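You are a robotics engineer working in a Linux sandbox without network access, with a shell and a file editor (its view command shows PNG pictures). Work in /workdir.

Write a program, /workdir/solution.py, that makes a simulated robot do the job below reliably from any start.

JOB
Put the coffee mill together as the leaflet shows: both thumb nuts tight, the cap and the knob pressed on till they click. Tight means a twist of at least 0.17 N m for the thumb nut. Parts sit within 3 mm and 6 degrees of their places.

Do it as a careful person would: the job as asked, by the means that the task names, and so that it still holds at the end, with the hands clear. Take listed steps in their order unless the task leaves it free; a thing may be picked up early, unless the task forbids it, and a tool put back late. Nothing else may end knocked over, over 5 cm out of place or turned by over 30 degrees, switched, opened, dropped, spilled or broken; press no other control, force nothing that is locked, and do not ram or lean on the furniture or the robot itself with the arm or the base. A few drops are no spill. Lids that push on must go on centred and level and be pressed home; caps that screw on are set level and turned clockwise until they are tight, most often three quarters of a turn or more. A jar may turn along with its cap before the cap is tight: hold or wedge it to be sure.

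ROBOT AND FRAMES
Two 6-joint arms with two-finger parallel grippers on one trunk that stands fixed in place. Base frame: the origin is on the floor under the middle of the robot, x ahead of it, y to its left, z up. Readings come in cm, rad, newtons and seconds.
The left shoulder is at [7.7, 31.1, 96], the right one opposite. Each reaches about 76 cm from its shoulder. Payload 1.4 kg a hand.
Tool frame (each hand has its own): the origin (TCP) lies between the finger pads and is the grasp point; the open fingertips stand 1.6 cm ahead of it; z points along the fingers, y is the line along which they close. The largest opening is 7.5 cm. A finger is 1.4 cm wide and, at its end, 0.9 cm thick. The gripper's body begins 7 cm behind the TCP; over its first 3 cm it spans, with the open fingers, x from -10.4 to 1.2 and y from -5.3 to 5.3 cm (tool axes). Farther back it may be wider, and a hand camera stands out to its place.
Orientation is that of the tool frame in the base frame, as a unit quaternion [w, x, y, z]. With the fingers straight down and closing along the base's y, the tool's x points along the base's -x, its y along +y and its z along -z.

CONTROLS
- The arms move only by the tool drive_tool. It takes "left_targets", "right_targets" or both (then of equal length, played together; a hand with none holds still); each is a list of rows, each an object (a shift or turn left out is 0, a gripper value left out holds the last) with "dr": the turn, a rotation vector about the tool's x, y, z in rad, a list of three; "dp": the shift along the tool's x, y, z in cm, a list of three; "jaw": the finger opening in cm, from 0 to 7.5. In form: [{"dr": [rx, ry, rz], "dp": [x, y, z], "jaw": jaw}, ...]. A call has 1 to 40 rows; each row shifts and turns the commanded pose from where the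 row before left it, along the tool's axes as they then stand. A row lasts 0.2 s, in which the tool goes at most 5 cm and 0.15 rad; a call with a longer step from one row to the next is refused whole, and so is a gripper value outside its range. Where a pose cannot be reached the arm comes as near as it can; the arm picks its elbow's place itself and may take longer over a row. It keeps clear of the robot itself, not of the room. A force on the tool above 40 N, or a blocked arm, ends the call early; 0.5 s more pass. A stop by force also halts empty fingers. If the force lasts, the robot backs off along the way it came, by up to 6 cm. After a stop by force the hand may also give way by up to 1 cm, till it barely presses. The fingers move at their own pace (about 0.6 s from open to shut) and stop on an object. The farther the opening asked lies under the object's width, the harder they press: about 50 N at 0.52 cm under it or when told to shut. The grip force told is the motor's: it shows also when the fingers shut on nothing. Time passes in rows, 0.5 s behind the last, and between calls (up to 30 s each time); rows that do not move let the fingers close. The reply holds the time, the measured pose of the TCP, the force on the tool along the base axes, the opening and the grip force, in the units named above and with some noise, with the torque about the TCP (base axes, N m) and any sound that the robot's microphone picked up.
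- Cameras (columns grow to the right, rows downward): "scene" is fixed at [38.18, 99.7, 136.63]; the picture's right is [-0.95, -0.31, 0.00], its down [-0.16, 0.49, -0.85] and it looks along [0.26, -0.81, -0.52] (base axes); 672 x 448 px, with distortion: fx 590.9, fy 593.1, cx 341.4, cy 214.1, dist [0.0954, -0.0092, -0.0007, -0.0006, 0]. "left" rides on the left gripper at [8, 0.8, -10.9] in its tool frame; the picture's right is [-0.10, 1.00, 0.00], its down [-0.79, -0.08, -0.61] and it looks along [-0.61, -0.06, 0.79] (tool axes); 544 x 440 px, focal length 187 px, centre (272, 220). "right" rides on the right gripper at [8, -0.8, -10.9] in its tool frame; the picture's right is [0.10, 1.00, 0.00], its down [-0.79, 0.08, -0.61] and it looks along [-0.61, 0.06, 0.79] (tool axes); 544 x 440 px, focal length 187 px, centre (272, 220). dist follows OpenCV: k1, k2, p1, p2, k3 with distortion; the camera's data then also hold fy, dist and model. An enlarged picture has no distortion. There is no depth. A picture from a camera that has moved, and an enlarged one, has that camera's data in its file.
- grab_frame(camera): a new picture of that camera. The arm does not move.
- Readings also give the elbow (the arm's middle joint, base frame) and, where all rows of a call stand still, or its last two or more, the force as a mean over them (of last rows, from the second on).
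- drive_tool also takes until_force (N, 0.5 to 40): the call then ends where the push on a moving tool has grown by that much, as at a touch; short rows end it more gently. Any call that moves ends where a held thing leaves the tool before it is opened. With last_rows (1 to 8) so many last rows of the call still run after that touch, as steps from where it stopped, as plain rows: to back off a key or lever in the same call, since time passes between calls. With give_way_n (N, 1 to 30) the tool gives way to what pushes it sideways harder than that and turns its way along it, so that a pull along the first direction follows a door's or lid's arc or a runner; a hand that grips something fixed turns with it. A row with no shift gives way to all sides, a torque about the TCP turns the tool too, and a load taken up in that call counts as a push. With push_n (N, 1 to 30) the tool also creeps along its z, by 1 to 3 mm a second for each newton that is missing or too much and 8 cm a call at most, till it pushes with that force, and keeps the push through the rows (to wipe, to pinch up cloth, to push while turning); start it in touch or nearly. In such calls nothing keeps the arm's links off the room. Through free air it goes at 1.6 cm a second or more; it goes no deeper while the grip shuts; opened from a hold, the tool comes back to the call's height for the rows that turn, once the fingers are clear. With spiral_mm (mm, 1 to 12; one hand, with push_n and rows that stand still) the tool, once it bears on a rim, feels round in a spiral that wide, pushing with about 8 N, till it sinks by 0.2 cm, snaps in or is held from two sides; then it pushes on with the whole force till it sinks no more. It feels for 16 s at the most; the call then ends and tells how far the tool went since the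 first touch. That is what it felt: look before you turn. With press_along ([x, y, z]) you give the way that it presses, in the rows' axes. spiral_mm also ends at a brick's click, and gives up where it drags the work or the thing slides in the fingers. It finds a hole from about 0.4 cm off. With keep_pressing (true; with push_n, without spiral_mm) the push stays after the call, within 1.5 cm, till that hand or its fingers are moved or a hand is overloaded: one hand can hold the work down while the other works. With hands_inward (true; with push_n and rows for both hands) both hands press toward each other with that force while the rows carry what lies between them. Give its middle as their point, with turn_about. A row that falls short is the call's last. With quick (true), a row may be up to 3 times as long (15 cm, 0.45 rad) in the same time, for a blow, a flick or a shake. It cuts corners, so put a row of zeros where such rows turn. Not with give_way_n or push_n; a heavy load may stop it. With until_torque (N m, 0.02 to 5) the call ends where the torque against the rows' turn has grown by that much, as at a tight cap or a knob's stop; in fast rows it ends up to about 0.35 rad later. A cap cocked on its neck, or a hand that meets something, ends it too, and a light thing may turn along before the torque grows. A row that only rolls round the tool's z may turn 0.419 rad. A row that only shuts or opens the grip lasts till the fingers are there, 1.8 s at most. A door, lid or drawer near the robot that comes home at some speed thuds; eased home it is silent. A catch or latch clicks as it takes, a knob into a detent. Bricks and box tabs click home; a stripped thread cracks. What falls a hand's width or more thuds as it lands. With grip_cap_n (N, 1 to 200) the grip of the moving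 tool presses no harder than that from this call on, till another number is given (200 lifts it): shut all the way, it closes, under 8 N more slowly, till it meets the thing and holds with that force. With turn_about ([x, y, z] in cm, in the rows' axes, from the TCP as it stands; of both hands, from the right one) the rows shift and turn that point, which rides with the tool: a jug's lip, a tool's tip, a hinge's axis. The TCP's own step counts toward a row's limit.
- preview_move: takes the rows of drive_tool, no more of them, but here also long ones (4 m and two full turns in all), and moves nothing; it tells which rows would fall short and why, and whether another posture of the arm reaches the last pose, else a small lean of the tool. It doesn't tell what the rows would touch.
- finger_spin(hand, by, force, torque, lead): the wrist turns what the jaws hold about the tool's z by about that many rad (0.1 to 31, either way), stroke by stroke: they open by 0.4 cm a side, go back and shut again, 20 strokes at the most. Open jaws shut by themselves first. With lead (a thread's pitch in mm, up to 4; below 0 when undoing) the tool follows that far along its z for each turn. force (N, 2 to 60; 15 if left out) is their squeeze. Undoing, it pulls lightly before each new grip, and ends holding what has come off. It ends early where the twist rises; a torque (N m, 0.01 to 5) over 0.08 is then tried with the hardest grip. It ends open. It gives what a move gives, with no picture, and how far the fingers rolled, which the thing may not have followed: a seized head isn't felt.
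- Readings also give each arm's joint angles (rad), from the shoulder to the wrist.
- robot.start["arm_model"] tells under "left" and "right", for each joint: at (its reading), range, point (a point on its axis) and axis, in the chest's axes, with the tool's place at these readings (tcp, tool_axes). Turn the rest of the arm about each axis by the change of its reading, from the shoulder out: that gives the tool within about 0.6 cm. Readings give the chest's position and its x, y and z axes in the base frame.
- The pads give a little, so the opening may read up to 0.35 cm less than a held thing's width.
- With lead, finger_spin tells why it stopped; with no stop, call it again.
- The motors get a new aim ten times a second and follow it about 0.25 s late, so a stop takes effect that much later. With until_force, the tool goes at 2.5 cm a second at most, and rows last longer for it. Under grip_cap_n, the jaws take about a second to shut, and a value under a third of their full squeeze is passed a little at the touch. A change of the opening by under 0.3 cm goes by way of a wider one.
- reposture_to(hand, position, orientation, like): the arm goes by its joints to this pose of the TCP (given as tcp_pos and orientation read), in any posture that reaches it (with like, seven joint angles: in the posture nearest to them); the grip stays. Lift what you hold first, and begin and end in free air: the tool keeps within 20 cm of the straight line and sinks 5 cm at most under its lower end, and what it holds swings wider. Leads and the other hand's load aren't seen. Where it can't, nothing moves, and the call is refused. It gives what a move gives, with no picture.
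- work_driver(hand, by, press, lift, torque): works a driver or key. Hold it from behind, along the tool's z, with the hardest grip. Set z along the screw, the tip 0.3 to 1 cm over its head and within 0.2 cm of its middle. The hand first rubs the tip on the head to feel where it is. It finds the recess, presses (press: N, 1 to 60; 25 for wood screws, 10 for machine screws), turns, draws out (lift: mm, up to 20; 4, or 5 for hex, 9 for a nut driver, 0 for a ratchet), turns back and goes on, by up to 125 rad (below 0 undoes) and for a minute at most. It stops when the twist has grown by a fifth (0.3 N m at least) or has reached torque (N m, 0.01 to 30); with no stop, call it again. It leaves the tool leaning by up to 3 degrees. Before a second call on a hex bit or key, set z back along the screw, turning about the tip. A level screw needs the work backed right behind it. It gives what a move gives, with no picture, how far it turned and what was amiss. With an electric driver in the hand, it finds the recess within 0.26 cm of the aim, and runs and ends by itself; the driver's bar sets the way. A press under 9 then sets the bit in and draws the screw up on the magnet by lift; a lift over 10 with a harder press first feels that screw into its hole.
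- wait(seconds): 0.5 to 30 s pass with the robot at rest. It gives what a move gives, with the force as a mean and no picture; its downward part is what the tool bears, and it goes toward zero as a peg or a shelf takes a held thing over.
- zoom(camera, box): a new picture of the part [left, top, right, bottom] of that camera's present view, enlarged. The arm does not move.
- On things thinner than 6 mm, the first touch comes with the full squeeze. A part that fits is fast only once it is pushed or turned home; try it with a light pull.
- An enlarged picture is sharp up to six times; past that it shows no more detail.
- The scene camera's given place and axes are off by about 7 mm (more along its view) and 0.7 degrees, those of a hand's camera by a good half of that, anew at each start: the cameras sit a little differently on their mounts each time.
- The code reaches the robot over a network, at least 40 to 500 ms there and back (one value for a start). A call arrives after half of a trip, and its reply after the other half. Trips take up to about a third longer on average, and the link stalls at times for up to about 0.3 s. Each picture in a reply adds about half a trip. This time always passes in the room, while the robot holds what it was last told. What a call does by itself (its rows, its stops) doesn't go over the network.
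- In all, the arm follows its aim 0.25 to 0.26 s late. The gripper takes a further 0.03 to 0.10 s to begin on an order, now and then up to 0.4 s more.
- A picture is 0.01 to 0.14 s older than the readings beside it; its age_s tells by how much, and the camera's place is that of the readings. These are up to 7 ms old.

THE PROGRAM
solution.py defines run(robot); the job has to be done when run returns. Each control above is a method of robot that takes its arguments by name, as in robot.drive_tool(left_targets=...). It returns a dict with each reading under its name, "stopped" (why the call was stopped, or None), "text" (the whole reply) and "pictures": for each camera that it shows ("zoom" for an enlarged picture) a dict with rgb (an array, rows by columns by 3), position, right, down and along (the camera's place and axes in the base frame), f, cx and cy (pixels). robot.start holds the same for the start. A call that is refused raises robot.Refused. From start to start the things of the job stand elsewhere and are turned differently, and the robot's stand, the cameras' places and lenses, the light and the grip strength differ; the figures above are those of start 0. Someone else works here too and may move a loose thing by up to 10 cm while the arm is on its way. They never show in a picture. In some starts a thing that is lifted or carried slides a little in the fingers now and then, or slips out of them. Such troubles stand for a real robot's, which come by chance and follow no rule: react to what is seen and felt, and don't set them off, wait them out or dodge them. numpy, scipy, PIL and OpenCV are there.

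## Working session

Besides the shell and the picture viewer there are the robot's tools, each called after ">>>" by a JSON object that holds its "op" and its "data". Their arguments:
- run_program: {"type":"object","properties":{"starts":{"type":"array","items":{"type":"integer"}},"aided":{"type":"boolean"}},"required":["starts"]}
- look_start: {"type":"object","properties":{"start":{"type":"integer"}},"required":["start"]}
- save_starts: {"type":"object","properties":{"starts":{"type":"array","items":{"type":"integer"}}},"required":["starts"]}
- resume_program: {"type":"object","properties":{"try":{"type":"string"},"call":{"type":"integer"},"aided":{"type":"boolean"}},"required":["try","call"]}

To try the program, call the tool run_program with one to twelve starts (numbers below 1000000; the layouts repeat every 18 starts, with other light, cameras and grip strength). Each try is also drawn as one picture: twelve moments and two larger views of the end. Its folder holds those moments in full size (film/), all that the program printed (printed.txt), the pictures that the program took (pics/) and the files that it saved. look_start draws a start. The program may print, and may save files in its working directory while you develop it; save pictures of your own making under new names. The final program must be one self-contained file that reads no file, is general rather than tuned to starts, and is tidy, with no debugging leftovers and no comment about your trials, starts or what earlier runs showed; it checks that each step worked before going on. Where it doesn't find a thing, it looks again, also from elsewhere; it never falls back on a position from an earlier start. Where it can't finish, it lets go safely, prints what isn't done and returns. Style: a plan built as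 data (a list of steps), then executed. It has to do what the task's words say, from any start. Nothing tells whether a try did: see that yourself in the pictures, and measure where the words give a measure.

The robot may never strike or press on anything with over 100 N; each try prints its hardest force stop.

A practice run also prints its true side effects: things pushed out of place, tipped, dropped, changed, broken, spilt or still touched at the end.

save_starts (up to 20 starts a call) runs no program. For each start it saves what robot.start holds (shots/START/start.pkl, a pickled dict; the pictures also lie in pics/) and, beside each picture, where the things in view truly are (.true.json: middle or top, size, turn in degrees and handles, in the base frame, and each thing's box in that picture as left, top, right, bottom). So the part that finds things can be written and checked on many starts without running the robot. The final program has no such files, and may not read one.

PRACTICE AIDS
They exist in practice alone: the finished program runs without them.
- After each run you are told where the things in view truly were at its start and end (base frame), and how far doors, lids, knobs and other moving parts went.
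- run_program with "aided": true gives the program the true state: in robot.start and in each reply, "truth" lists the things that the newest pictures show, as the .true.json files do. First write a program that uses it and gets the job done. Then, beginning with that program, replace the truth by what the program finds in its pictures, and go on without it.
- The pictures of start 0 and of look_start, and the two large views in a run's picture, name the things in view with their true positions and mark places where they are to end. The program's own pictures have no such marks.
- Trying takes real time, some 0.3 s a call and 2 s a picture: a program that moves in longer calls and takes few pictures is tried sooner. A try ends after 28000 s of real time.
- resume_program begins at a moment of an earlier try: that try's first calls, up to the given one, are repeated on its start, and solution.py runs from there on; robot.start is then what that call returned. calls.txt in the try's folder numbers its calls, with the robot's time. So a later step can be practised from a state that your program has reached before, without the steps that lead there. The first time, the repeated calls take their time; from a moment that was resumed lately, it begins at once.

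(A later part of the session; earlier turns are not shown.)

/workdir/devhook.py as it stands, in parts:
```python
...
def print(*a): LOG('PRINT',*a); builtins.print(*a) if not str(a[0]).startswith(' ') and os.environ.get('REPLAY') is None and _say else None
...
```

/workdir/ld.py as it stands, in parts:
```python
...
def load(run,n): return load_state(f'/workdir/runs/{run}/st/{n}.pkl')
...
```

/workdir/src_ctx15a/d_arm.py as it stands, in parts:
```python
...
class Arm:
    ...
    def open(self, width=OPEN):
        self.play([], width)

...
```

>>> {"op": "run_program", "data": {"starts": [137,138,139,140,141,142,143,144,145,146,147,148]}}

```text
start 137: the program ran to its end; ended at 1811 s after 1106 calls; force stops 0; side effects: none; picture: runs/040_start137/film.png
truly, at the start (base frame, cm): coffee mill middle [52.1, 14.8, 79.6], turned -93.0 degrees; grounds cup middle [41.8, 45.4, 76.6], turned -89.0 degrees; mill spindle middle [60.3, 32.1, 81.4], turned -89.0 degrees; cone burr middle [50.8, 32.0, 76.3], turned -89.0 degrees; coil spring middle [52.7, 41.0, 75.7], turned -89.0 degrees; ring burr middle [40.8, 31.9, 76.0], turned -89.0 degrees; bean hopper middle [62.2, -15.5, 77.2], turned -88.0 degrees; hopper cover middle [52.0, -10.8, 75.5], turned -88.0 degrees; setting ring middle [42.5, -27.3, 75.1], turned -88.0 degrees; mill crank middle [42.2, -17.6, 76.8], turned -88.0 degrees; thumb nut middle [59.1, 47.5, 75.3], turned -89.0 degrees; thumb nut middle [59.2, 41.0, 75.3], turned -89.0 degrees; spindle cap middle [52.2, -18.3, 75.3], turned -88.0 degrees; crank knob middle [52.4, -25.3, 76.3], turned -88.0 degrees; duster middle [42.4, 62.4, 74.7]; crank tray middle [52.2, -17.8, 74.9], turned -88.0 degrees
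truly, at the end (base frame, cm): coffee mill middle [52.2, 14.8, 79.6], turned -93.0 degrees; grounds cup middle [49.6, 14.9, 77.5], turned -93.0 degrees; bean hopper middle [52.2, 14.7, 86.2], turned -93.0 degrees; hopper cover middle [52.1, 14.6, 89.4], turned -63.0 degrees; setting ring middle [52.1, 14.6, 91.1], turned -46.0 degrees; mill crank middle [52.0, 10.9, 92.9], turned -92.0 degrees; thumb nut middle [52.4, 20.8, 84.7], turned 139.0 degrees; thumb nut middle [51.9, 8.8, 84.7], turned -144.0 degrees; spindle cap middle [52.1, 14.4, 93.8], turned -66.0 degrees; crank knob middle [51.9, 7.2, 93.9], turned -42.0 degrees; burr tray middle [49.2, 38.9, 75.1], turned -89.0 degrees; duster middle [42.4, 62.4, 74.7]; crank tray middle [52.2, -17.8, 74.9], turned -88.0 degrees
The mill is put together.

start 138: the program ran to its end; ended at 2130 s after 1246 calls; force stops 0; side effects: none; picture: runs/040_start138/film.png
truly, at the start (base frame, cm): coffee mill middle [51.2, 16.5, 79.6], turned -72.0 degrees; grounds cup middle [43.6, 50.3, 76.6], turned -91.0 degrees; mill spindle middle [61.8, 36.5, 81.4], turned -91.0 degrees; cone burr middle [52.3, 36.7, 76.3], turned -91.0 degrees; coil spring middle [54.4, 45.6, 75.7], turned -91.0 degrees; ring burr middle [42.3, 36.8, 76.0], turned -91.0 degrees; bean hopper middle [62.1, -11.1, 77.2], turned -95.0 degrees; hopper cover middle [52.6, -5.3, 75.5], turned -95.0 degrees; setting ring middle [41.2, -20.6, 75.1], turned -95.0 degrees; mill crank middle [42.1, -10.9, 76.8], turned -95.0 degrees; thumb nut middle [61.0, 52.0, 75.3], turned -91.0 degrees; thumb nut middle [60.9, 45.5, 75.3], turned -91.0 degrees; spindle cap middle [51.9, -12.8, 75.3], turned -95.0 degrees; crank knob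 middle [51.3, -19.7, 76.3], turned -95.0 degrees; duster middle [42.4, 67.4, 74.7]; burr tray middle [50.9, 43.7, 75.1], turned -91.0 degrees
truly, at the end (base frame, cm): coffee mill middle [51.2, 16.5, 79.6], turned -72.0 degrees; grounds cup middle [48.8, 15.7, 77.5], turned -72.0 degrees; bean hopper middle [51.2, 16.4, 86.2], turned -72.0 degrees; hopper cover middle [51.2, 16.4, 89.4], turned -78.0 degrees; setting ring middle [51.3, 16.4, 91.1], turned -47.0 degrees; mill crank middle [52.3, 13.0, 92.9], turned -74.0 degrees; thumb nut middle [53.1, 10.8, 84.7], turned -143.0 degrees; thumb nut middle [49.3, 22.2, 84.7], turned 170.0 degrees; spindle cap middle [51.3, 16.4, 93.8], turned -80.0 degrees; crank knob middle [53.3, 9.4, 94.0], turned -74.0 degrees; burr tray middle [50.9, 43.7, 75.1], turned -91.0 degrees; duster middle [42.4, 67.4, 74.7]; crank tray middle [52.0, -12.3, 74.9], turned -95.0 degrees
fit cone burr: the part slipped out of the left hand
fit cone burr: no hand can stand the cone burr up
The mill is put together.

start 139: the program ran to its end; ended at 1828 s after 1141 calls; force stops 0; side effects: none; picture: runs/040_start139/film.png
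truly, at the start (base frame, cm): coffee mill middle [50.8, 14.5, 79.6], turned -90.0 degrees; grounds cup middle [43.2, 46.6, 76.6], turned -90.0 degrees; mill spindle middle [61.6, 33.1, 81.4], turned -90.0 degrees; cone burr middle [52.1, 33.1, 76.3], turned -90.0 degrees; coil spring middle [54.1, 42.1, 75.7], turned -90.0 degrees; ring burr middle [42.1, 33.0, 76.0], turned -90.0 degrees; bean hopper middle [60.2, -16.3, 77.2], turned -92.0 degrees; hopper cover middle [50.4, -11.0, 75.5], turned -92.0 degrees; setting ring middle [39.8, -26.8, 75.1], turned -92.0 degrees; mill crank middle [40.2, -17.1, 76.8], turned -92.0 degrees; thumb nut middle [60.5, 48.6, 75.3], turned -90.0 degrees; thumb nut middle [60.6, 42.1, 75.3], turned -90.0 degrees; spindle cap middle [50.1, -18.5, 75.3], turned -92.0 degrees; crank knob middle [49.9, -25.5, 76.3], turned -92.0 degrees; duster middle [42.4, 62.4, 74.7]; burr tray middle [50.6, 40.1, 75.1], turned -90.0 degrees
truly, at the end (base frame, cm): coffee mill middle [50.8, 14.5, 79.6], turned -89.0 degrees; grounds cup middle [48.3, 14.4, 77.5], turned -89.0 degrees; bean hopper middle [50.8, 14.4, 86.2], turned -90.0 degrees; hopper cover middle [50.7, 14.3, 89.4], turned -60.0 degrees; setting ring middle [50.7, 14.3, 91.1], turned -60.0 degrees; mill crank middle [50.7, 10.7, 92.9], turned -90.0 degrees; thumb nut middle [50.7, 20.5, 84.7], turned 156.0 degrees; thumb nut middle [50.9, 8.5, 84.7], turned -160.0 degrees; spindle cap middle [50.7, 14.2, 93.8], turned -20.0 degrees; crank knob middle [50.6, 6.9, 94.0], turned -42.0 degrees; burr tray middle [50.6, 40.1, 75.1], turned -90.0 degrees; duster middle [42.4, 62.4, 74.7]; crank tray middle [50.1, -18.0, 74.9], turned -92.0 degrees
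fit thumb nut: the part slipped out of the left hand
tighten thumb nut: the right arm stopped: right hand out of reach, approached as far as the arm can: row 1 (row 1: the arm can't take that pose from this posture; short by 0.0 cm and 0.052 rad)
fit setting ring: the part slipped out of the left hand
press_on spindle cap: the part slipped out of the left hand
The mill is put together.

start 140: the program ran to its end; ended at 826 s after 263 calls; force stops 0; side effects: mill drawer on the floor; picture: runs/040_start140/film.png
truly, at the start (base frame, cm): coffee mill middle [52.6, 8.5, 79.6], turned -91.0 degrees; grounds cup middle [47.4, 41.7, 76.6], turned -94.0 degrees; mill spindle middle [64.8, 27.0, 81.4], turned -94.0 degrees; cone burr middle [55.4, 27.6, 76.3], turned -94.0 degrees; coil spring middle [58.0, 36.4, 75.7], turned -94.0 degrees; ring burr middle [45.4, 28.3, 76.0], turned -94.0 degrees; bean hopper middle [66.7, -22.3, 77.2], turned -106.0 degrees; hopper cover middle [58.5, -14.7, 75.5], turned -106.0 degrees; setting ring middle [44.3, -27.4, 75.1], turned -106.0 degrees; mill crank middle [47.1, -18.1, 76.8], turned -106.0 degrees; thumb nut middle [64.9, 42.5, 75.3], turned -94.0 degrees; thumb nut middle [64.4, 36.0, 75.3], turned -94.0 degrees; spindle cap middle [56.4, -21.9, 75.3], turned -106.0 degrees; crank knob middle [54.4, -28.6, 76.3], turned -106.0 degrees; duster middle [47.4, 57.4, 74.7]; burr tray middle [54.3, 34.7, 75.1], turned -94.0 degrees
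truly, at the end (base frame, cm): coffee mill middle [52.6, 8.5, 79.6], turned -91.0 degrees; grounds cup middle [51.0, 24.8, 1.9], turned -125.0 degrees; mill spindle middle [64.8, 27.0, 81.4], turned -94.0 degrees; cone burr middle [55.4, 27.6, 76.3], turned -94.0 degrees; coil spring middle [58.0, 36.4, 75.7], turned -94.0 degrees; ring burr middle [45.4, 28.3, 76.0], turned -94.0 degrees; bean hopper middle [66.7, -22.3, 77.2], turned -106.0 degrees; hopper cover middle [58.5, -14.7, 75.5], turned -106.0 degrees; setting ring middle [44.3, -27.4, 75.1], turned -106.0 degrees; mill crank middle [47.1, -18.1, 76.8], turned -106.0 degrees; thumb nut middle [64.9, 42.5, 75.3], turned -94.0 degrees; thumb nut middle [64.4, 36.0, 75.3], turned -94.0 degrees; spindle cap middle [56.4, -21.9, 75.3], turned -106.0 degrees; crank knob middle [54.4, -28.6, 76.3], turned -106.0 degrees; duster middle [47.4, 57.4, 74.7]; burr tray middle [54.3, 34.7, 75.1], turned -94.0 degrees
fit grounds cup: the part slipped out of the left hand
fit grounds cup: the grounds cup is nowhere to be seen
fit grounds cup: the grounds cup is nowhere to be seen
fit grounds cup: the grounds cup is nowhere to be seen
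fit grounds cup: the grounds cup is nowhere to be seen
fit grounds cup: the grounds cup is nowhere to be seen
Not done: fit grounds cup, push_home grounds cup, fit spindle, fit cone burr, fit ring burr, fit coil spring, fit hopper, fit thumb nut, tighten thumb nut, fit thumb nut, tighten thumb nut, fit hopper cover, fit setting ring, fit crank, press_on spindle cap, press_on crank knob

start 141: the program ran to its end; ended at 1740 s after 1156 calls; force stops 0; side effects: none; picture: runs/040_start141/film.png
truly, at the start (base frame, cm): coffee mill middle [52.7, 4.5, 79.6], turned -80.0 degrees; grounds cup middle [46.4, 37.3, 76.6], turned -92.0 degrees; mill spindle middle [64.3, 23.3, 81.4], turned -92.0 degrees; coil spring middle [57.1, 32.5, 75.7], turned -92.0 degrees; ring burr middle [44.9, 23.9, 76.0], turned -92.0 degrees; bean hopper middle [64.4, -19.8, 77.2], turned -81.0 degrees; hopper cover middle [53.7, -16.4, 75.5], turned -81.0 degrees; setting ring middle [46.3, -33.9, 75.1], turned -81.0 degrees; mill crank middle [44.9, -24.3, 76.8], turned -81.0 degrees; thumb nut middle [63.8, 38.8, 75.3], turned -92.0 degrees; thumb nut middle [63.6, 32.3, 75.3], turned -92.0 degrees; spindle cap middle [54.9, -23.8, 75.3], turned -81.0 degrees; crank knob middle [56.0, -30.7, 76.3], turned -81.0 degrees; duster middle [47.4, 57.4, 74.7]; burr tray middle [53.6, 30.6, 75.1], turned -92.0 degrees
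truly, at the end (base frame, cm): coffee mill middle [52.7, 4.5, 79.6], turned -80.0 degrees; grounds cup middle [50.2, 4.1, 77.5], turned -80.0 degrees; bean hopper middle [52.7, 4.4, 86.2], turned -80.0 degrees; hopper cover middle [52.6, 4.3, 89.4], turned -56.0 degrees; setting ring middle [52.6, 4.3, 91.1], turned -11.0 degrees; mill crank middle [53.2, 0.8, 92.9], turned -80.0 degrees; thumb nut middle [53.8, -1.5, 84.7], turned -59.0 degrees; thumb nut middle [51.6, 10.4, 84.7], turned -178.0 degrees; spindle cap middle [52.6, 4.2, 93.8], turned -48.0 degrees; crank knob middle [53.9, -2.9, 94.0], turned -54.0 degrees; duster middle [47.4, 57.4, 74.7]; burr tray middle [53.6, 30.6, 75.1], turned -92.0 degrees; crank tray middle [54.8, -23.3, 74.9], turned -81.0 degrees
fit ring burr: the part slipped out of the right hand
fit ring burr: the ring burr is not where it was
The mill is put together.

start 142: the program ran to its end; ended at 1997 s after 1099 calls; force stops 0; side effects: none; picture: runs/040_start142/film.png
truly, at the start (base frame, cm): coffee mill middle [53.5, 2.9, 79.6], turned -91.0 degrees; grounds cup middle [46.3, 36.4, 76.6], turned -81.0 degrees; mill spindle middle [66.6, 26.0, 81.4], turned -81.0 degrees; cone burr middle [57.2, 24.5, 76.3], turned -81.0 degrees; coil spring middle [57.8, 33.7, 75.7], turned -81.0 degrees; ring burr middle [47.4, 22.9, 76.0], turned -81.0 degrees; bean hopper middle [63.6, -20.3, 77.2], turned -84.0 degrees; hopper cover middle [53.2, -16.3, 75.5], turned -84.0 degrees; setting ring middle [44.8, -33.4, 75.1], turned -84.0 degrees; mill crank middle [43.9, -23.8, 76.8], turned -84.0 degrees; thumb nut middle [63.2, 41.1, 75.3], turned -81.0 degrees; thumb nut middle [64.2, 34.7,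 75.3], turned -81.0 degrees; spindle cap middle [53.9, -23.8, 75.3], turned -84.0 degrees; crank knob middle [54.6, -30.7, 76.3], turned -84.0 degrees; duster middle [47.4, 57.4, 74.7]; burr tray middle [54.6, 31.2, 75.1], turned -81.0 degrees
truly, at the end (base frame, cm): coffee mill middle [53.5, 2.9, 79.6], turned -91.0 degrees; grounds cup middle [50.9, 2.9, 77.5], turned -91.0 degrees; bean hopper middle [53.5, 2.8, 86.2], turned -91.0 degrees; hopper cover middle [53.5, 2.7, 89.4], turned -64.0 degrees; setting ring middle [53.5, 2.7, 91.1], turned -6.0 degrees; mill crank middle [53.5, -0.9, 92.9], turned -90.0 degrees; thumb nut middle [53.6, 8.9, 84.7], turned 167.0 degrees; thumb nut middle [53.4, -3.1, 84.7], turned -119.0 degrees; spindle cap middle [53.5, 2.6, 93.8], turned -56.0 degrees; crank knob middle [53.5, -4.7, 94.0], turned -59.0 degrees; duster middle [47.4, 57.4, 74.7]; crank tray middle [53.9, -23.3, 74.9], turned -84.0 degrees; burr tray middle [54.6, 31.2, 75.1], turned -81.0 degrees
The mill is put together.

start 143: the program ran to its end; ended at 2264 s after 1319 calls; force stops 0; side effects: none; picture: runs/040_start143/film.png
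truly, at the start (base frame, cm): coffee mill middle [50.2, 20.1, 79.6], turned -79.0 degrees; grounds cup middle [41.3, 51.4, 76.6], turned -91.0 degrees; mill spindle middle [59.5, 37.7, 81.4], turned -91.0 degrees; cone burr middle [50.0, 37.8, 76.3], turned -91.0 degrees; coil spring middle [52.1, 46.8, 75.7], turned -91.0 degrees; ring burr middle [40.0, 37.9, 76.0], turned -91.0 degrees; bean hopper middle [59.0, -8.1, 77.2], turned -87.0 degrees; hopper cover middle [48.8, -3.7, 75.5], turned -87.0 degrees; setting ring middle [39.7, -20.4, 75.1], turned -87.0 degrees; mill crank middle [39.2, -10.7, 76.8], turned -87.0 degrees; thumb nut middle [58.7, 53.2, 75.3], turned -91.0 degrees; thumb nut middle [58.6, 46.7, 75.3], turned -91.0 degrees; spindle cap middle [49.2, -11.2, 75.3], turned -87.0 degrees; crank knob middle [49.6, -18.1, 76.3], turned -87.0 degrees; burr tray middle [48.6, 44.8, 75.1], turned -91.0 degrees; duster middle [42.4, 67.4, 74.7]
truly, at the end (base frame, cm): coffee mill middle [50.2, 20.1, 79.6], turned -80.0 degrees; grounds cup middle [47.7, 19.6, 77.5], turned -80.0 degrees; ring burr middle [50.2, 20.1, 83.4], turned -80.0 degrees; bean hopper middle [50.3, 20.2, 86.2], turned -80.0 degrees; hopper cover middle [50.3, 20.1, 89.4], turned -62.0 degrees; setting ring middle [50.3, 20.1, 91.1], turned -47.0 degrees; mill crank middle [50.8, 16.6, 92.9], turned -82.0 degrees; thumb nut middle [49.2, 26.0, 84.7], turned 162.0 degrees; thumb nut middle [51.3, 14.2, 84.7], turned 120.0 degrees; spindle cap middle [50.3, 20.1, 93.8], turned -49.0 degrees; crank knob middle [51.3, 12.8, 94.1], turned -67.0 degrees; burr tray middle [48.6, 44.8, 75.1], turned -91.0 degrees; duster middle [42.4, 67.4, 74.7]; crank tray middle [49.2, -10.7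, 74.9], turned -87.0 degrees
The mill is put together.

start 144: the program ran to its end; ended at 2075 s after 1393 calls; force stops 0; side effects: none; picture: runs/040_start144/film.png
truly, at the start (base frame, cm): coffee mill middle [51.6, 11.5, 79.6], turned -89.0 degrees; grounds cup middle [48.3, 44.3, 76.6], turned -88.0 degrees; mill spindle middle [67.1, 31.5, 81.4], turned -88.0 degrees; cone burr middle [57.6, 31.1, 76.3], turned -88.0 degrees; coil spring middle [59.3, 40.2, 75.7], turned -88.0 degrees; ring burr middle [47.6, 30.8, 76.0], turned -88.0 degrees; bean hopper middle [63.6, -16.3, 77.2], turned -91.0 degrees; hopper cover middle [53.7, -11.2, 75.5], turned -91.0 degrees; setting ring middle [43.5, -27.2, 75.1], turned -91.0 degrees; mill crank middle [43.6, -17.5, 76.8], turned -91.0 degrees; thumb nut middle [65.6, 46.9, 75.3], turned -88.0 degrees; thumb nut middle [65.8, 40.4, 75.3], turned -88.0 degrees; spindle cap middle [53.6, -18.7, 75.3], turned -91.0 degrees; crank knob middle [53.5, -25.7, 76.3], turned -91.0 degrees; crank tray middle [53.6, -18.2, 74.9], turned -91.0 degrees; duster middle [47.4, 62.4, 74.7]
truly, at the end (base frame, cm): coffee mill middle [51.6, 11.5, 79.6], turned -89.0 degrees; grounds cup middle [49.1, 11.4, 77.5], turned -89.0 degrees; bean hopper middle [51.6, 11.5, 86.2], turned -89.0 degrees; hopper cover middle [51.5, 11.4, 89.4], turned -65.0 degrees; setting ring middle [51.5, 11.3, 91.1], turned -92.0 degrees; mill crank middle [51.5, 7.7, 92.9], turned -90.0 degrees; thumb nut middle [51.7, 5.5, 84.7], turned -148.0 degrees; thumb nut middle [51.5, 17.5, 84.7], turned 152.0 degrees; spindle cap middle [51.5, 11.2, 93.8], turned -61.0 degrees; crank knob middle [51.6, 4.0, 94.0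], turned -61.0 degrees; burr tray middle [55.8, 38.1, 75.1], turned -88.0 degrees; duster middle [47.4, 62.4, 74.7]; crank tray middle [53.6, -18.2, 74.9], turned -91.0 degrees
fit spindle: the spindle does not go in
fit ring burr: the part slipped out of the left hand
press_on crank knob: the fingers did not get hold of the crank knob
press_on crank knob: the crank knob is not where it was
The mill is put together.

start 145: the program ran to its end; ended at 2085 s after 1126 calls; force stops 0; side effects: none; picture: runs/040_start145/film.png
truly, at the start (base frame, cm): coffee mill middle [54.9, 15.1, 79.6], turned -83.0 degrees; grounds cup middle [46.3, 46.3, 76.6], turned -88.0 degrees; mill spindle middle [65.2, 33.5, 81.4], turned -88.0 degrees; cone burr middle [55.7, 33.2, 76.3], turned -88.0 degrees; coil spring middle [57.3, 42.2, 75.7], turned -88.0 degrees; ring burr middle [45.7, 32.7, 76.0], turned -88.0 degrees; bean hopper middle [64.0, -13.4, 77.2], turned -84.0 degrees; hopper cover middle [53.5, -9.4, 75.5], turned -84.0 degrees; setting ring middle [45.2, -26.6, 75.1], turned -84.0 degrees; mill crank middle [44.2, -16.9, 76.8], turned -84.0 degrees; thumb nut middle [63.6, 49.0, 75.3], turned -88.0 degrees; thumb nut middle [63.8, 42.5, 75.3], turned -88.0 degrees; spindle cap middle [54.3, -16.9, 75.3], turned -84.0 degrees; crank knob middle [55.0, -23.9, 76.3], turned -84.0 degrees; duster middle [47.4, 62.4, 74.7]; burr tray middle [53.9, 40.1, 75.1], turned -88.0 degrees
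truly, at the end (base frame, cm): coffee mill middle [54.8, 15.0, 79.6], turned -79.0 degrees; grounds cup middle [52.2, 14.4, 77.5], turned -78.0 degrees; bean hopper middle [54.8, 14.9, 86.2], turned -79.0 degrees; hopper cover middle [54.7, 14.7, 89.4], turned -49.0 degrees; setting ring middle [54.7, 14.7, 91.1], turned -25.0 degrees; mill crank middle [55.0, 11.1, 92.9], turned -85.0 degrees; thumb nut middle [53.7, 20.9, 84.7], turned 165.0 degrees; thumb nut middle [56.0, 9.1, 84.7], turned -144.0 degrees; spindle cap middle [54.7, 14.6, 93.8], turned -52.0 degrees; crank knob middle [55.3, 7.3, 93.9], turned -46.0 degrees; burr tray middle [53.9, 40.1, 75.1], turned -88.0 degrees; duster middle [47.4, 62.4, 74.7]; crank tray middle [54.2, -16.4, 74.9], turned -84.0 degrees
fit grounds cup: the grounds cup is not where it was
tighten thumb nut: the right arm stopped: right hand out of reach, approached as far as the arm can: row 1 (row 1: the arm can't take that pose from this posture; short by 0.0 cm and 0.052 rad)
press_on crank knob: the right camera does not make out the mill and the trays
The mill is put together.

start 146: the program ran to its end; ended at 1734 s after 1128 calls; force stops 0; side effects: none; picture: runs/040_start146/film.png
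truly, at the start (base frame, cm): coffee mill middle [51.9, 13.8, 79.6], turned -100.0 degrees; grounds cup middle [43.6, 45.3, 76.6], turned -91.0 degrees; mill spindle middle [61.6, 31.3, 81.4], turned -91.0 degrees; cone burr middle [52.1, 31.6, 76.3], turned -91.0 degrees; coil spring middle [54.3, 40.5, 75.7], turned -91.0 degrees; ring burr middle [42.1, 31.8, 76.0], turned -91.0 degrees; bean hopper middle [60.1, -15.5, 77.2], turned -90.0 degrees; hopper cover middle [50.1, -10.6, 75.5], turned -90.0 degrees; setting ring middle [40.1, -26.8, 75.1], turned -90.0 degrees; mill crank middle [40.1, -17.1, 76.8], turned -90.0 degrees; thumb nut middle [61.0, 46.9, 75.3], turned -91.0 degrees; thumb nut middle [60.8, 40.4, 75.3], turned -91.0 degrees; spindle cap middle [50.1, -18.1, 75.3], turned -90.0 degrees; crank knob middle [50.1, -25.1, 76.3], turned -90.0 degrees; duster middle [42.4, 62.4, 74.7]; burr tray middle [50.8, 38.6, 75.1], turned -91.0 degrees
truly, at the end (base frame, cm): coffee mill middle [51.9, 13.8, 79.6], turned -100.0 degrees; grounds cup middle [49.4, 14.3, 77.5], turned -100.0 degrees; bean hopper middle [52.0, 13.8, 86.2], turned -100.0 degrees; hopper cover middle [51.9, 13.7, 89.4], turned -69.0 degrees; setting ring middle [51.9, 13.6, 91.1], turned -24.0 degrees; mill crank middle [51.3, 10.1, 92.9], turned -101.0 degrees; thumb nut middle [52.9, 19.7, 84.7], turned 145.0 degrees; thumb nut middle [50.9, 7.9, 84.7], turned -151.0 degrees; spindle cap middle [51.9, 13.5, 93.8], turned -57.0 degrees; crank knob middle [50.6, 6.4, 94.0], turned -48.0 degrees; burr tray middle [50.8, 38.6, 75.1], turned -91.0 degrees; duster middle [42.4, 62.4, 74.7]; crank tray middle [50.1, -17.6, 74.9], turned -90.0 degrees
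The mill is put together.

start 147: the program ran to its end; ended at 1726 s after 1130 calls; force stops 0; side effects: none; picture: runs/040_start147/film.png
truly, at the start (base frame, cm): coffee mill middle [53.0, 9.3, 79.6], turned -89.0 degrees; grounds cup middle [45.9, 43.7, 76.6], turned -85.0 degrees; mill spindle middle [65.4, 31.9, 81.4], turned -85.0 degrees; cone burr middle [55.9, 31.1, 76.3], turned -85.0 degrees; coil spring middle [57.1, 40.2, 75.7], turned -85.0 degrees; ring burr middle [46.0, 30.2, 76.0], turned -85.0 degrees; bean hopper middle [64.4, -13.8, 77.2], turned -87.0 degrees; hopper cover middle [54.2, -9.2, 75.5], turned -87.0 degrees; setting ring middle [44.9, -25.9, 75.1], turned -87.0 degrees; mill crank middle [44.5, -16.2, 76.8], turned -87.0 degrees; thumb nut middle [63.0, 47.3, 75.3], turned -85.0 degrees; thumb nut middle [63.6, 40.8, 75.3], turned -85.0 degrees; spindle cap middle [54.5, -16.7, 75.3], turned -87.0 degrees; crank knob middle [54.8, -23.7, 76.3], turned -87.0 degrees; crank tray middle [54.5, -16.2, 74.9], turned -87.0 degrees; duster middle [47.4, 62.4, 74.7]
truly, at the end (base frame, cm): coffee mill middle [53.0, 9.2, 79.6], turned -89.0 degrees; grounds cup middle [50.4, 9.2, 77.5], turned -89.0 degrees; bean hopper middle [53.0, 9.3, 86.2], turned -90.0 degrees; hopper cover middle [52.9, 9.2, 89.4], turned -60.0 degrees; setting ring middle [52.9, 9.2, 91.1], turned -64.0 degrees; mill crank middle [53.0, 5.6, 92.9], turned -90.0 degrees; thumb nut middle [53.0, 3.2, 84.7], turned 89.0 degrees; thumb nut middle [52.9, 15.2, 84.7], turned 137.0 degrees; spindle cap middle [52.9, 9.1, 93.8], turned -72.0 degrees; crank knob middle [53.0, 1.8, 94.0], turned -44.0 degrees; burr tray middle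 [53.8, 37.9, 75.1], turned -85.0 degrees; duster middle [47.4, 62.4, 74.7]; crank tray middle [54.5, -16.2, 74.9], turned -87.0 degrees
fit thumb nut: the part slipped out of the left hand
press_on crank knob: the part slipped out of the left hand
press_on crank knob: the crank knob is not where it was
The mill is put together.

start 148: the program ran to its end; ended at 881 s after 593 calls; force stops 0; side effects: none; picture: runs/040_start148/film.png
truly, at the start (base frame, cm): coffee mill middle [52.1, 9.3, 79.6], turned -81.0 degrees; grounds cup middle [41.0, 43.4, 76.6], turned -85.0 degrees; mill spindle middle [60.6, 31.7, 81.4], turned -85.0 degrees; cone burr middle [51.1, 30.8, 76.3], turned -85.0 degrees; coil spring middle [52.3, 39.9, 75.7], turned -85.0 degrees; ring burr middle [41.1, 29.9, 76.0], turned -85.0 degrees; bean hopper middle [59.8, -13.0, 77.2], turned -87.0 degrees; hopper cover middle [49.6, -8.5, 75.5], turned -87.0 degrees; setting ring middle [40.5, -25.3, 75.1], turned -87.0 degrees; mill crank middle [40.0, -15.6, 76.8], turned -87.0 degrees; thumb nut middle [58.1, 47.0, 75.3], turned -85.0 degrees; thumb nut middle [58.7, 40.5, 75.3], turned -85.0 degrees; spindle cap middle [50.0, -16.0, 75.3], turned -87.0 degrees; crank knob middle [50.4, -23.0, 76.3], turned -87.0 degrees; duster middle [42.4, 62.4, 74.7]; burr tray middle [49.0, 37.6, 75.1], turned -85.0 degrees
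truly, at the end (base frame, cm): coffee mill middle [52.1, 9.3, 79.6], turned -81.0 degrees; grounds cup middle [49.6, 9.0, 77.5], turned -81.0 degrees; mill spindle middle [52.5, 9.1, 87.0], turned -95.0 degrees; cone burr middle [52.3, 9.2, 84.1], turned -95.0 degrees; coil spring middle [36.2, 35.5, 75.7], turned 110.0 degrees; ring burr middle [52.1, 9.3, 83.4], turned -81.0 degrees; bean hopper middle [59.8, -13.0, 77.2], turned -87.0 degrees; hopper cover middle [49.6, -8.5, 75.5], turned -87.0 degrees; setting ring middle [40.5, -25.3, 75.1], turned -87.0 degrees; mill crank middle [40.0, -15.6, 76.8], turned -87.0 degrees; thumb nut middle [58.1, 47.0, 75.3], turned -85.0 degrees; thumb nut middle [58.7, 40.5, 75.3], turned -85.0 degrees; spindle cap middle [50.0, -16.0, 75.3], turned -87.0 degrees; crank knob middle [50.4, -23.0, 76.3], turned -87.0 degrees; burr tray middle [48.9, 37.6, 75.1], turned -85.0 degrees; duster middle [42.4, 62.4, 74.7]
fit coil spring: the coil spring does not go in
fit coil spring: the coil spring does not go in
fit coil spring: the coil spring does not go in
fit coil spring: the coil spring does not go in
fit coil spring: the coil spring is not to be seen in its place
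fit coil spring: the left arm does not reach that far
Not done: fit coil spring, fit hopper, fit thumb nut, tighten thumb nut, fit thumb nut, tighten thumb nut, fit hopper cover, fit setting ring, fit crank, press_on spindle cap, press_on crank knob
```

View /workdir/runs/040_start140/film.png

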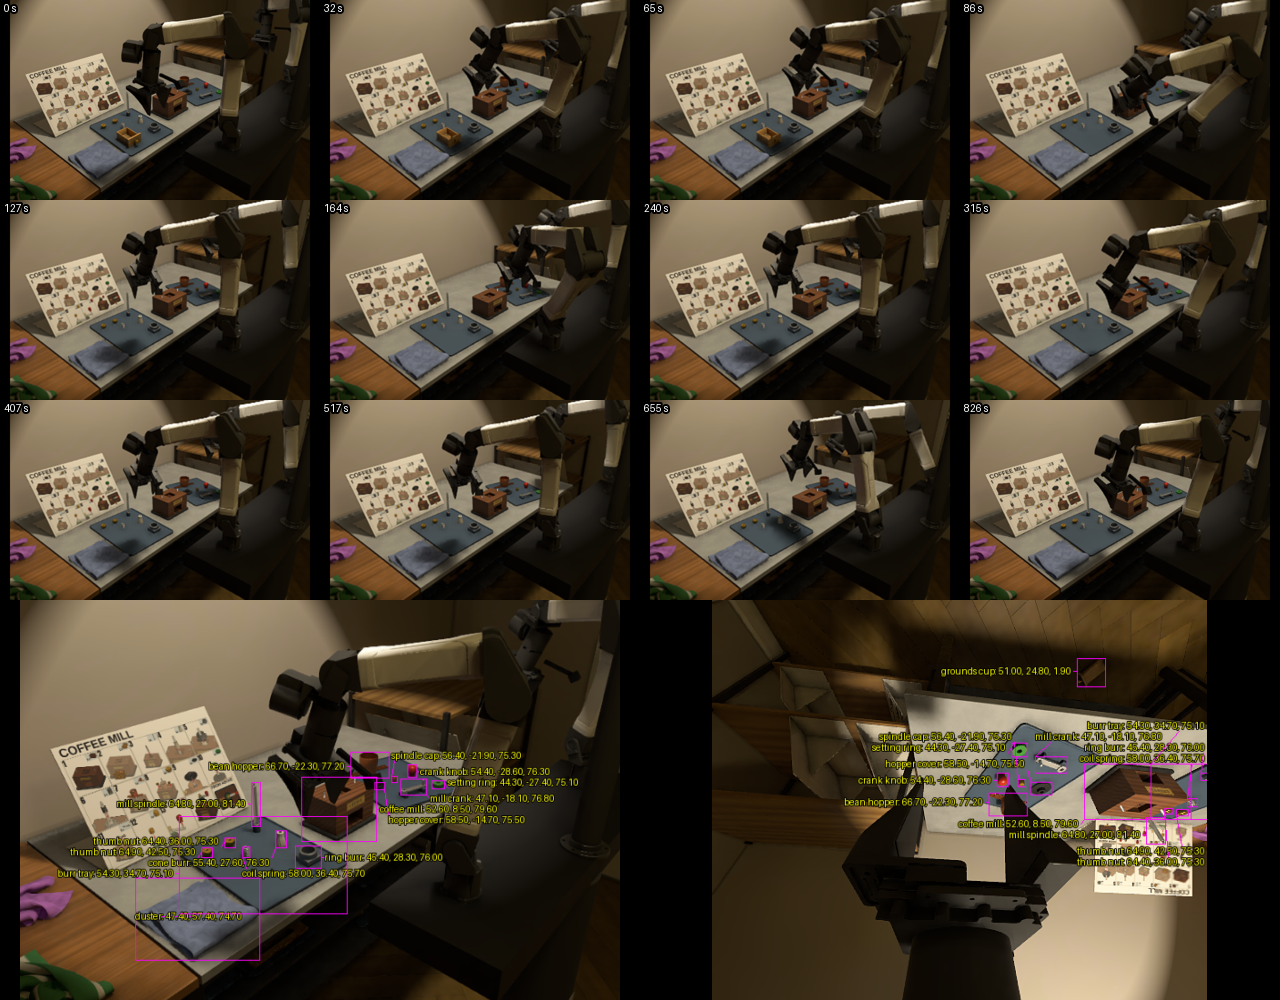

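View /workdir/runs/040_start148/film.png

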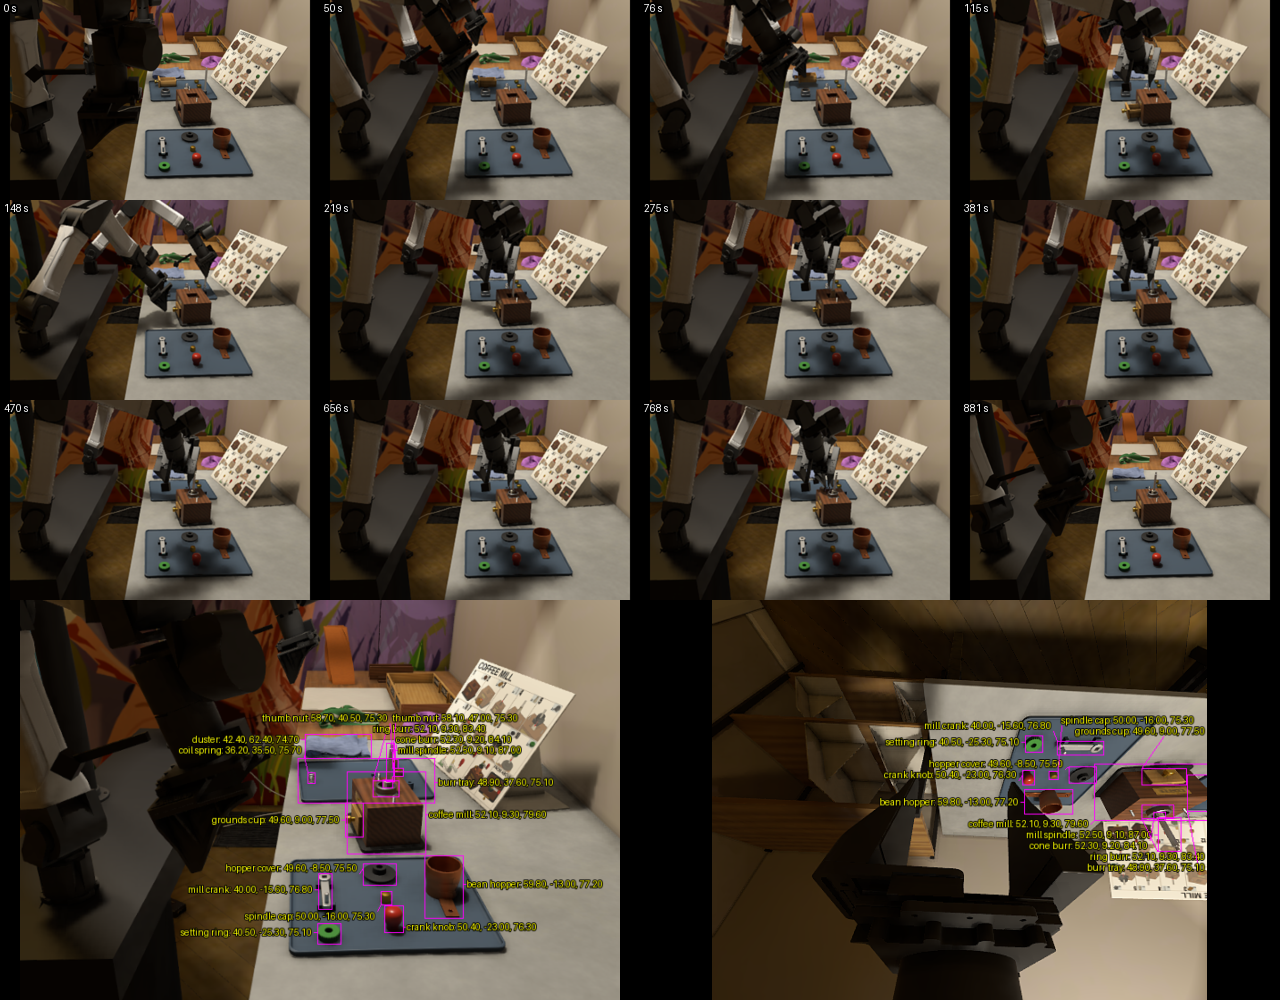

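```bash
cd /workdir; ls runs/040_start140 runs/040_start140/film; ls runs/040_start140/pics | wc -l; ls runs/040_start140/pics | head -100 | tr '\n' ' '; sed -n 30,75p runs/040_start140/calls.txt | tr '\n' ';'; cat mont.py
```

```text
runs/040_start140:
calls.txt
film
film.png
pics
printed.txt
solution.py

runs/040_start140/film:
00_0s.png
01_32s.png
02_65s.png
03_86s.png
04_127s.png
05_164s.png
06_240s.png
07_315s.png
08_407s.png
09_517s.png
10_655s.png
11_826s.png
338
000_left.json 000_left.png 000_right.json 000_right.png 000_scene.json 000_scene.png 003_zoom.json 003_zoom.png 004_left.json 004_left.png 005_zoom.json 005_zoom.png 009_zoom.json 009_zoom.png 010_right.json 010_right.png 011_zoom.json 011_zoom.png 014_left.json 014_left.png 017_right.json 017_right.png 018_left.json 018_left.png 019_zoom.json 019_zoom.png 020_zoom.json 020_zoom.png 022_zoom.json 022_zoom.png 024_zoom.json 024_zoom.png 025_zoom.json 025_zoom.png 027_zoom.json 027_zoom.png 028_zoom.json 028_zoom.png 029_zoom.json 029_zoom.png 030_right.json 030_right.png 032_right.json 032_right.png 033_zoom.json 033_zoom.png 034_zoom.json 034_zoom.png 036_zoom.json 036_zoom.png 038_zoom.json 038_zoom.png 039_zoom.json 039_zoom.png 040_zoom.json 040_zoom.png 041_zoom.json 041_zoom.png 044_left.json 044_left.png 045_zoom.json 045_zoom.png 051_zoom.json 051_zoom.png 062_left.json 062_left.png 063_zoom.json 063_zoom.png 065_zoom.json 065_zoom.png 068_right.json 068_right.png 069_zoom.json 069_zoom.png 070_zoom.json 070_zoom.png 073_left.json 073_left.png 075_zoom.json 075_zoom.png 078_right.json 078_right.png 079_zoom.json 079_zoom.png 082_left.json 082_left.png 083_zoom.json 083_zoom.png 086_right.json 086_right.png 087_zoom.json 087_zoom.png 090_left.json 090_left.png 091_zoom.json 091_zoom.png 095_right.json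 095_right.png 096_zoom.json 096_zoom.png 30 65.2 s zoom;31 65.7 s zoom;32 66.3 s zoom;33 67.0 s zoom;34 70.1 s drive_tool;35 70.2 s grab_frame;36 70.5 s zoom;37 72.0 s drive_tool;38 73.3 s drive_tool;39 74.9 s drive_tool;40 76.1 s drive_tool;41 76.2 s zoom;42 80.5 s drive_tool;43 81.2 s drive_tool;44 82.4 s drive_tool;45 83.6 s drive_tool;46 84.4 s reposture_to;47 85.4 s drive_tool;48 86.3 s drive_tool;49 89.3 s drive_tool;50 89.4 s grab_frame;51 89.6 s zoom;52 90.7 s wait;53 90.8 s zoom;54 101.2 s drive_tool;55 101.2 s grab_frame;56 101.5 s zoom;57 110.8 s zoom;58 116.7 s drive_tool;59 116.7 s grab_frame;60 117.0 s zoom;61 127.0 s drive_tool;62 127.0 s grab_frame;63 127.2 s zoom;64 135.9 s drive_tool;65 136.0 s grab_frame;66 136.2 s zoom;67 145.4 s drive_tool;68 145.4 s grab_frame;69 145.6 s zoom;70 155.0 s drive_tool;71 155.1 s grab_frame;72 155.3 s zoom;73 163.7 s reposture_to;74 165.9 s drive_tool;75 166.0 s grab_frame;import sys, cv2, numpy as np
def mont(files, out, cols=2, scale=1.0, labels=None):
    ims=[cv2.imread(f) if isinstance(f,str) else f for f in files]
    h=max(i.shape[0] for i in ims); w=max(i.shape[1] for i in ims)
    rows=(len(ims)+cols-1)//cols
    M=np.zeros((rows*h,cols*w,3),np.uint8)
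    for k,i in enumerate(ims):
        r,c=divmod(k,cols); M[r*h:r*h+i.shape[0],c*w:c*w+i.shape[1]]=i
        lab = labels[k] if labels else (files[k].split('/')[-1][:-4] if isinstance(files[k],str) else '')
        cv2.putText(M,lab,(c*w+4,r*h+16),0,0.55,(0,255,255),1,cv2.LINE_AA)
    if scale!=1: M=cv2.resize(M,None,fx=scale,fy=scale,interpolation=cv2.INTER_AREA if scale<1 else cv2.INTER_CUBIC)
    cv2.imwrite(out,M)
if __name__=='__main__':
    mont(sys.argv[4:],sys.argv[1],int(sys.argv[2]),float(sys.argv[3]))
```

```bash
cd /workdir; P=runs/040_start140; python mont.py /tmp/a.png 3 0.8 $P/pics/044_left.png $P/pics/045_zoom.png $P/pics/051_zoom.png $P/pics/062_left.png $P/film/02_65s.png $P/film/03_86s.png; for f in 044_left 051_zoom 062_left; do python -c "
import json;d=json.load(open('$P/pics/$f.json'));print({k:d[k] for k in d if k in('position','along')})"; done; ls runs/040_start148/pics/*.png | sed 's/.*\///; s/.png//' | tr '\n' ' ' | cut -c600-3000; awk '{printf "%s:%s:%s ",$1,$2,substr($4,1,1)}' runs/040_start148/calls.txt | cut -c1500-7000
```

```text
{'position': [29.7, 43.12, 84.98], 'along': [0.9623, -0.1438, -0.2311]}
{'position': [34.16, 43.34, 82.9], 'along': [0.9661, -0.1404, -0.2168]}
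{'position': [30.89, 21.15, 104.42], 'along': [0.7835, 0.4244, -0.454]}
_left 159_zoom 160_zoom 161_left 164_left 165_zoom 171_zoom 174_left 175_zoom 176_left 177_zoom 178_zoom 181_left 182_zoom 183_zoom 209_left 210_zoom 211_zoom 219_left 220_zoom 221_zoom 222_left 225_left 226_zoom 232_zoom 234_left 235_zoom 236_left 238_zoom 239_zoom 246_left 247_zoom 248_zoom 264_left 265_zoom 266_zoom 267_left 270_left 271_zoom 279_zoom 281_left 282_zoom 283_left 284_zoom 286_zoom 289_left 290_zoom 291_zoom 301_left 302_zoom 303_zoom 308_left 309_zoom 310_zoom 318_left 319_zoom 320_zoom 326_left 327_zoom 328_zoom 335_left 337_zoom 338_zoom 343_left 344_zoom 345_zoom 351_left 352_zoom 353_zoom 358_left 359_zoom 360_zoom 365_left 366_zoom 367_zoom 373_left 375_left 376_zoom 377_zoom 382_left 383_zoom 384_zoom 390_left 391_zoom 392_zoom 397_left 398_zoom 399_zoom 405_left 407_left 408_zoom 409_zoom 414_left 415_zoom 416_zoom 422_left 423_zoom 424_zoom 432_left 434_left 435_zoom 436_zoom 442_left 443_zoom 444_zoom 449_left 450_zoom 451_zoom 456_left 457_zoom 458_zoom 464_left 466_left 467_zoom 468_zoom 473_left 474_zoom 475_zoom 480_left 481_zoom 482_zoom 489_left 490_zoom 491_zoom 498_left 500_left 501_zoom 502_zoom 507_left 508_zoom 510_zoom 515_left 516_zoom 517_zoom 522_left 523_zoom 524_zoom 530_left 531_zoom 533_zoom 555_left 556_zoom 557_zoom 568_left 569_zoom 570_zoom 571_left 573_left 574_zoom 575_left 576_zoom 577_zoom 578_left 579_right 580_zoom 581_zoom 582_right 584_left 585_zoom 586_zoom 587_zoom 590_right 591_zoom 592_zoom 593_zoom 595_left 596_zoom 597_zoom 599_zoom 601_right 602_zoom 605_left 606_zoom 607_zoom 608_zoom 610_right 611_zoom 612_zoom 614_left 615_zoom 616_zoom 618_left 619_zoom 625_zoom 627_left 628_zoom 
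4.1:g 141:194.4:z 142:196.0:d 143:197.5:d 144:198.5:d 145:200.1:d 146:201.3:d 147:201.5:z 148:207.2:d 149:207.4:g 150:207.7:z 151:208.9:g 152:209.1:z 153:209.2:z 154:210.4:r 155:211.4:d 156:211.5:g 157:211.7:z 158:211.9:z 159:213.1:d 160:213.9:d 161:214.8:d 162:215.6:d 163:216.4:d 164:217.2:d 165:218.1:d 166:218.9:d 167:219.7:d 168:220.6:d 169:221.9:d 170:223.3:d 171:224.8:d 172:226.2:d 173:233.0:d 174:234.4:d 175:235.9:d 176:237.3:d 177:238.8:d 178:240.2:d 179:241.6:d 180:242.7:d 181:243.7:d 182:243.8:g 183:244.0:z 184:244.2:z 185:245.4:d 186:246.7:d 187:248.1:d 188:248.9:r 189:250.0:d 190:251.2:d 191:251.4:g 192:251.7:z 193:251.9:z 194:252.1:g 195:260.4:d 196:260.6:g 197:260.9:z 198:262.2:d 199:263.6:d 200:264.4:d 201:266.1:d 202:267.3:d 203:267.4:z 204:273.4:d 205:273.8:g 206:274.1:z 207:275.2:g 208:275.4:z 209:275.6:z 210:276.7:d 211:277.5:d 212:278.3:r 213:280.8:d 214:281.6:d 215:283.0:d 216:283.1:g 217:283.3:z 218:283.5:z 219:284.9:d 220:285.7:d 221:286.6:d 222:287.4:d 223:288.2:d 224:289.0:d 225:290.3:d 226:291.3:d 227:292.3:d 228:293.1:d 229:294.2:d 230:295.4:d 231:296.4:d 232:297.4:d 233:297.6:g 234:297.8:z 235:298.0:z 236:298.3:g 237:306.8:d 238:306.9:g 239:307.2:z 240:308.1:r 241:309.5:d 242:310.9:d 243:311.7:d 244:312.5:d 245:314.4:d 246:315.6:d 247:315.7:z 248:321.6:d 249:321.8:g 250:322.0:z 251:322.9:g 252:323.1:z 253:323.2:z 254:325.0:d 255:326.2:d 256:326.3:g 257:326.5:z 258:326.7:z 259:328.0:d 260:328.8:d 261:329.6:d 262:330.5:d 263:331.8:d 264:333.2:d 265:340.2:d 266:341.2:d 267:341.3:g 268:341.5:z 269:341.7:z 270:342.9:d 271:344.1:d 272:350.9:d 273:351.9:d 274:352.0:g 275:352.2:z 276:352.3:z 277:353.5:d 278:354.7:d 279:361.6:d 280:363.0:d 281:369.9:d 282:370.9:d 283:371.0:g 284:371.2:z 285:371.4:z 286:372.8:d 287:374.2:d 288:381.1:d 289:382.2:d 290:382.3:g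 291:382.5:z 292:382.6:z 293:383.9:d 294:385.2:d 295:392.0:d 296:393.4:d 297:400.2:d 298:401.2:d 299:401.3:g 300:401.5:z 301:401.6:z 302:402.8:d 303:404.0:d 304:410.8:d 305:411.8:d 306:411.9:g 307:412.1:z 308:412.3:z 309:413.5:d 310:414.7:d 311:421.5:d 312:422.5:d 313:422.6:g 314:422.8:z 315:423.0:z 316:424.2:d 317:425.4:d 318:432.2:d 319:433.2:d 320:433.4:g 321:433.6:z 322:433.8:z 323:434.9:d 324:436.4:d 325:443.1:d 326:444.2:d 327:444.3:g 328:444.4:z 329:444.6:z 330:446.0:d 331:447.2:d 332:454.0:d 333:455.0:d 334:455.1:g 335:456.3:w 336:456.4:g 337:456.6:z 338:456.8:z 339:458.0:d 340:459.3:d 341:466.1:d 342:467.1:d 343:467.2:g 344:467.4:z 345:467.5:z 346:468.8:d 347:470.0:d 348:476.8:d 349:477.8:d 350:477.9:g 351:478.1:z 352:478.3:z 353:479.6:d 354:480.8:d 355:487.6:d 356:488.6:d 357:488.7:g 358:488.9:z 359:489.1:z 360:490.5:d 361:491.7:d 362:498.5:d 363:499.6:d 364:499.7:g 365:500.9:w 366:501.0:g 367:501.2:z 368:501.4:z 369:502.6:d 370:503.8:d 371:510.6:d 372:511.6:d 373:511.7:g 374:511.9:z 375:512.1:z 376:513.3:d 377:514.6:d 378:516.0:d 379:522.8:d 380:523.9:d 381:524.0:g 382:524.1:z 383:524.3:z 384:525.5:d 385:526.7:d 386:533.5:d 387:534.9:d 388:541.7:d 389:542.7:d 390:542.8:g 391:544.0:w 392:544.1:g 393:544.3:z 394:544.4:z 395:545.7:d 396:546.9:d 397:553.8:d 398:554.8:d 399:554.9:g 400:555.1:z 401:555.2:z 402:556.5:d 403:557.8:d 404:564.7:d 405:565.7:d 406:565.8:g 407:566.0:z 408:566.2:z 409:567.6:d 410:569.0:d 411:575.9:d 412:576.9:d 413:577.0:g 414:577.2:z 415:577.4:z 416:578.8:d 417:580.0:d 418:587.0:d 419:588.0:d 420:588.1:g 421:589.3:w 422:589.4:g 423:589.6:z 424:589.8:z 425:591.1:d 426:592.4:d 427:599.3:d 428:600.3:d 429:600.5:g 430:600.6:z 431:600.8:z 432:602.2:d 433:603.6:d 434:610.5:d 435:611.5:d 436:611.6:g 437:611.8:z 438:612.0:z 439:613.5:d 440:614.9:d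 441:616.4:d 442:623.2:d 443:624.3:d 444:624.4:g 445:624.6:z 446:624.8:z 447:626.2:d 448:627.4:d 449:634.3:d 450:635.8:d 451:642.6:d 452:643.7:d 453:643.8:g 454:645.0:w 455:645.1:g 456:645.2:z 457:645.4:z 458:646.8:d 459:648.1:d 460:655.0:d 461:656.0:d 462:656.1:g 463:656.3:z 464:656.5:z 465:657.8:d 466:659.0:d 467:665.9:d 468:666.9:d 469:667.0:g 470:667.2:z 471:667.4:z 472:668.7:d 473:670.0:d 474:676.9:d 475:677.9:d 476:678.0:g 477:678.2:z 478:678.4:z 479:679.7:d 480:680.9:d 481:682.4:d 482:689.1:d 483:690.8:d 484:690.9:g 485:691.1:z 486:691.2:z 487:692.6:d 488:693.5:d 489:694.3:d 490:695.1:d 491:696.0:d 492:697.2:d 493:704.0:d 494:705.4:d 495:712.2:d 496:713.9:d 497:720.8:d 498:722.2:d 499:729.1:d 500:730.7:d 501:737.6:d 502:739.2:d 503:746.1:d 504:747.5:d 505:754.3:d 506:755.7:d 507:755.8:g 508:755.9:z 509:756.1:z 510:757.7:d 511:759.1:d 512:765.9:d 513:766.8:d 514:767.8:d 515:769.0:d 516:769.9:r 517:770.9:d 518:772.1:d 519:772.2:g 520:772.5:z 521:772.7:z 522:773.0:g 523:777.3:d 524:777.5:g 525:777.8:z 526:778.0:g 527:778.4:z 528:778.6:z 529:778.9:g 530:779.8:g 531:780.1:z 532:780.3:z 533:780.6:g 534:785.4:d 535:785.5:g 536:785.8:z 537:788.9:z 538:790.2:z 539:792.5:r 540:794.5:d 541:794.6:g 542:794.9:z 543:799.0:z 544:800.4:z 545:804.6:d 546:804.7:g 547:805.1:z 548:808.4:z 549:809.5:z 550:813.6:d 551:813.7:g 552:814.1:z 553:818.7:r 554:820.5:d 555:820.6:g 556:821.0:z 557:824.3:z 558:825.6:z 559:828.9:d 560:829.0:g 561:829.3:z 562:833.3:z 563:836.7:d 564:836.8:g 565:837.1:z 566:840.3:z 567:846.2:d 568:846.3:g 569:846.6:z 570:848.4:d 571:849.6:d 572:850.8:d 573:852.0:d 574:852.1:z 575:859.7:d 576:859.9:g 577:860.1:z 578:861.8:r 579:863.0:d 580:863.8:d 581:864.6:d 582:865.5:d 583:866.3:d 584:867.1:d 585:868.0:d 586:869.0:d 587:869.8:d 588:871.1:d 589:872.4:d 590:873.2:d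 591:874.5:d 592:877.8:d 593:881.2:d 
```

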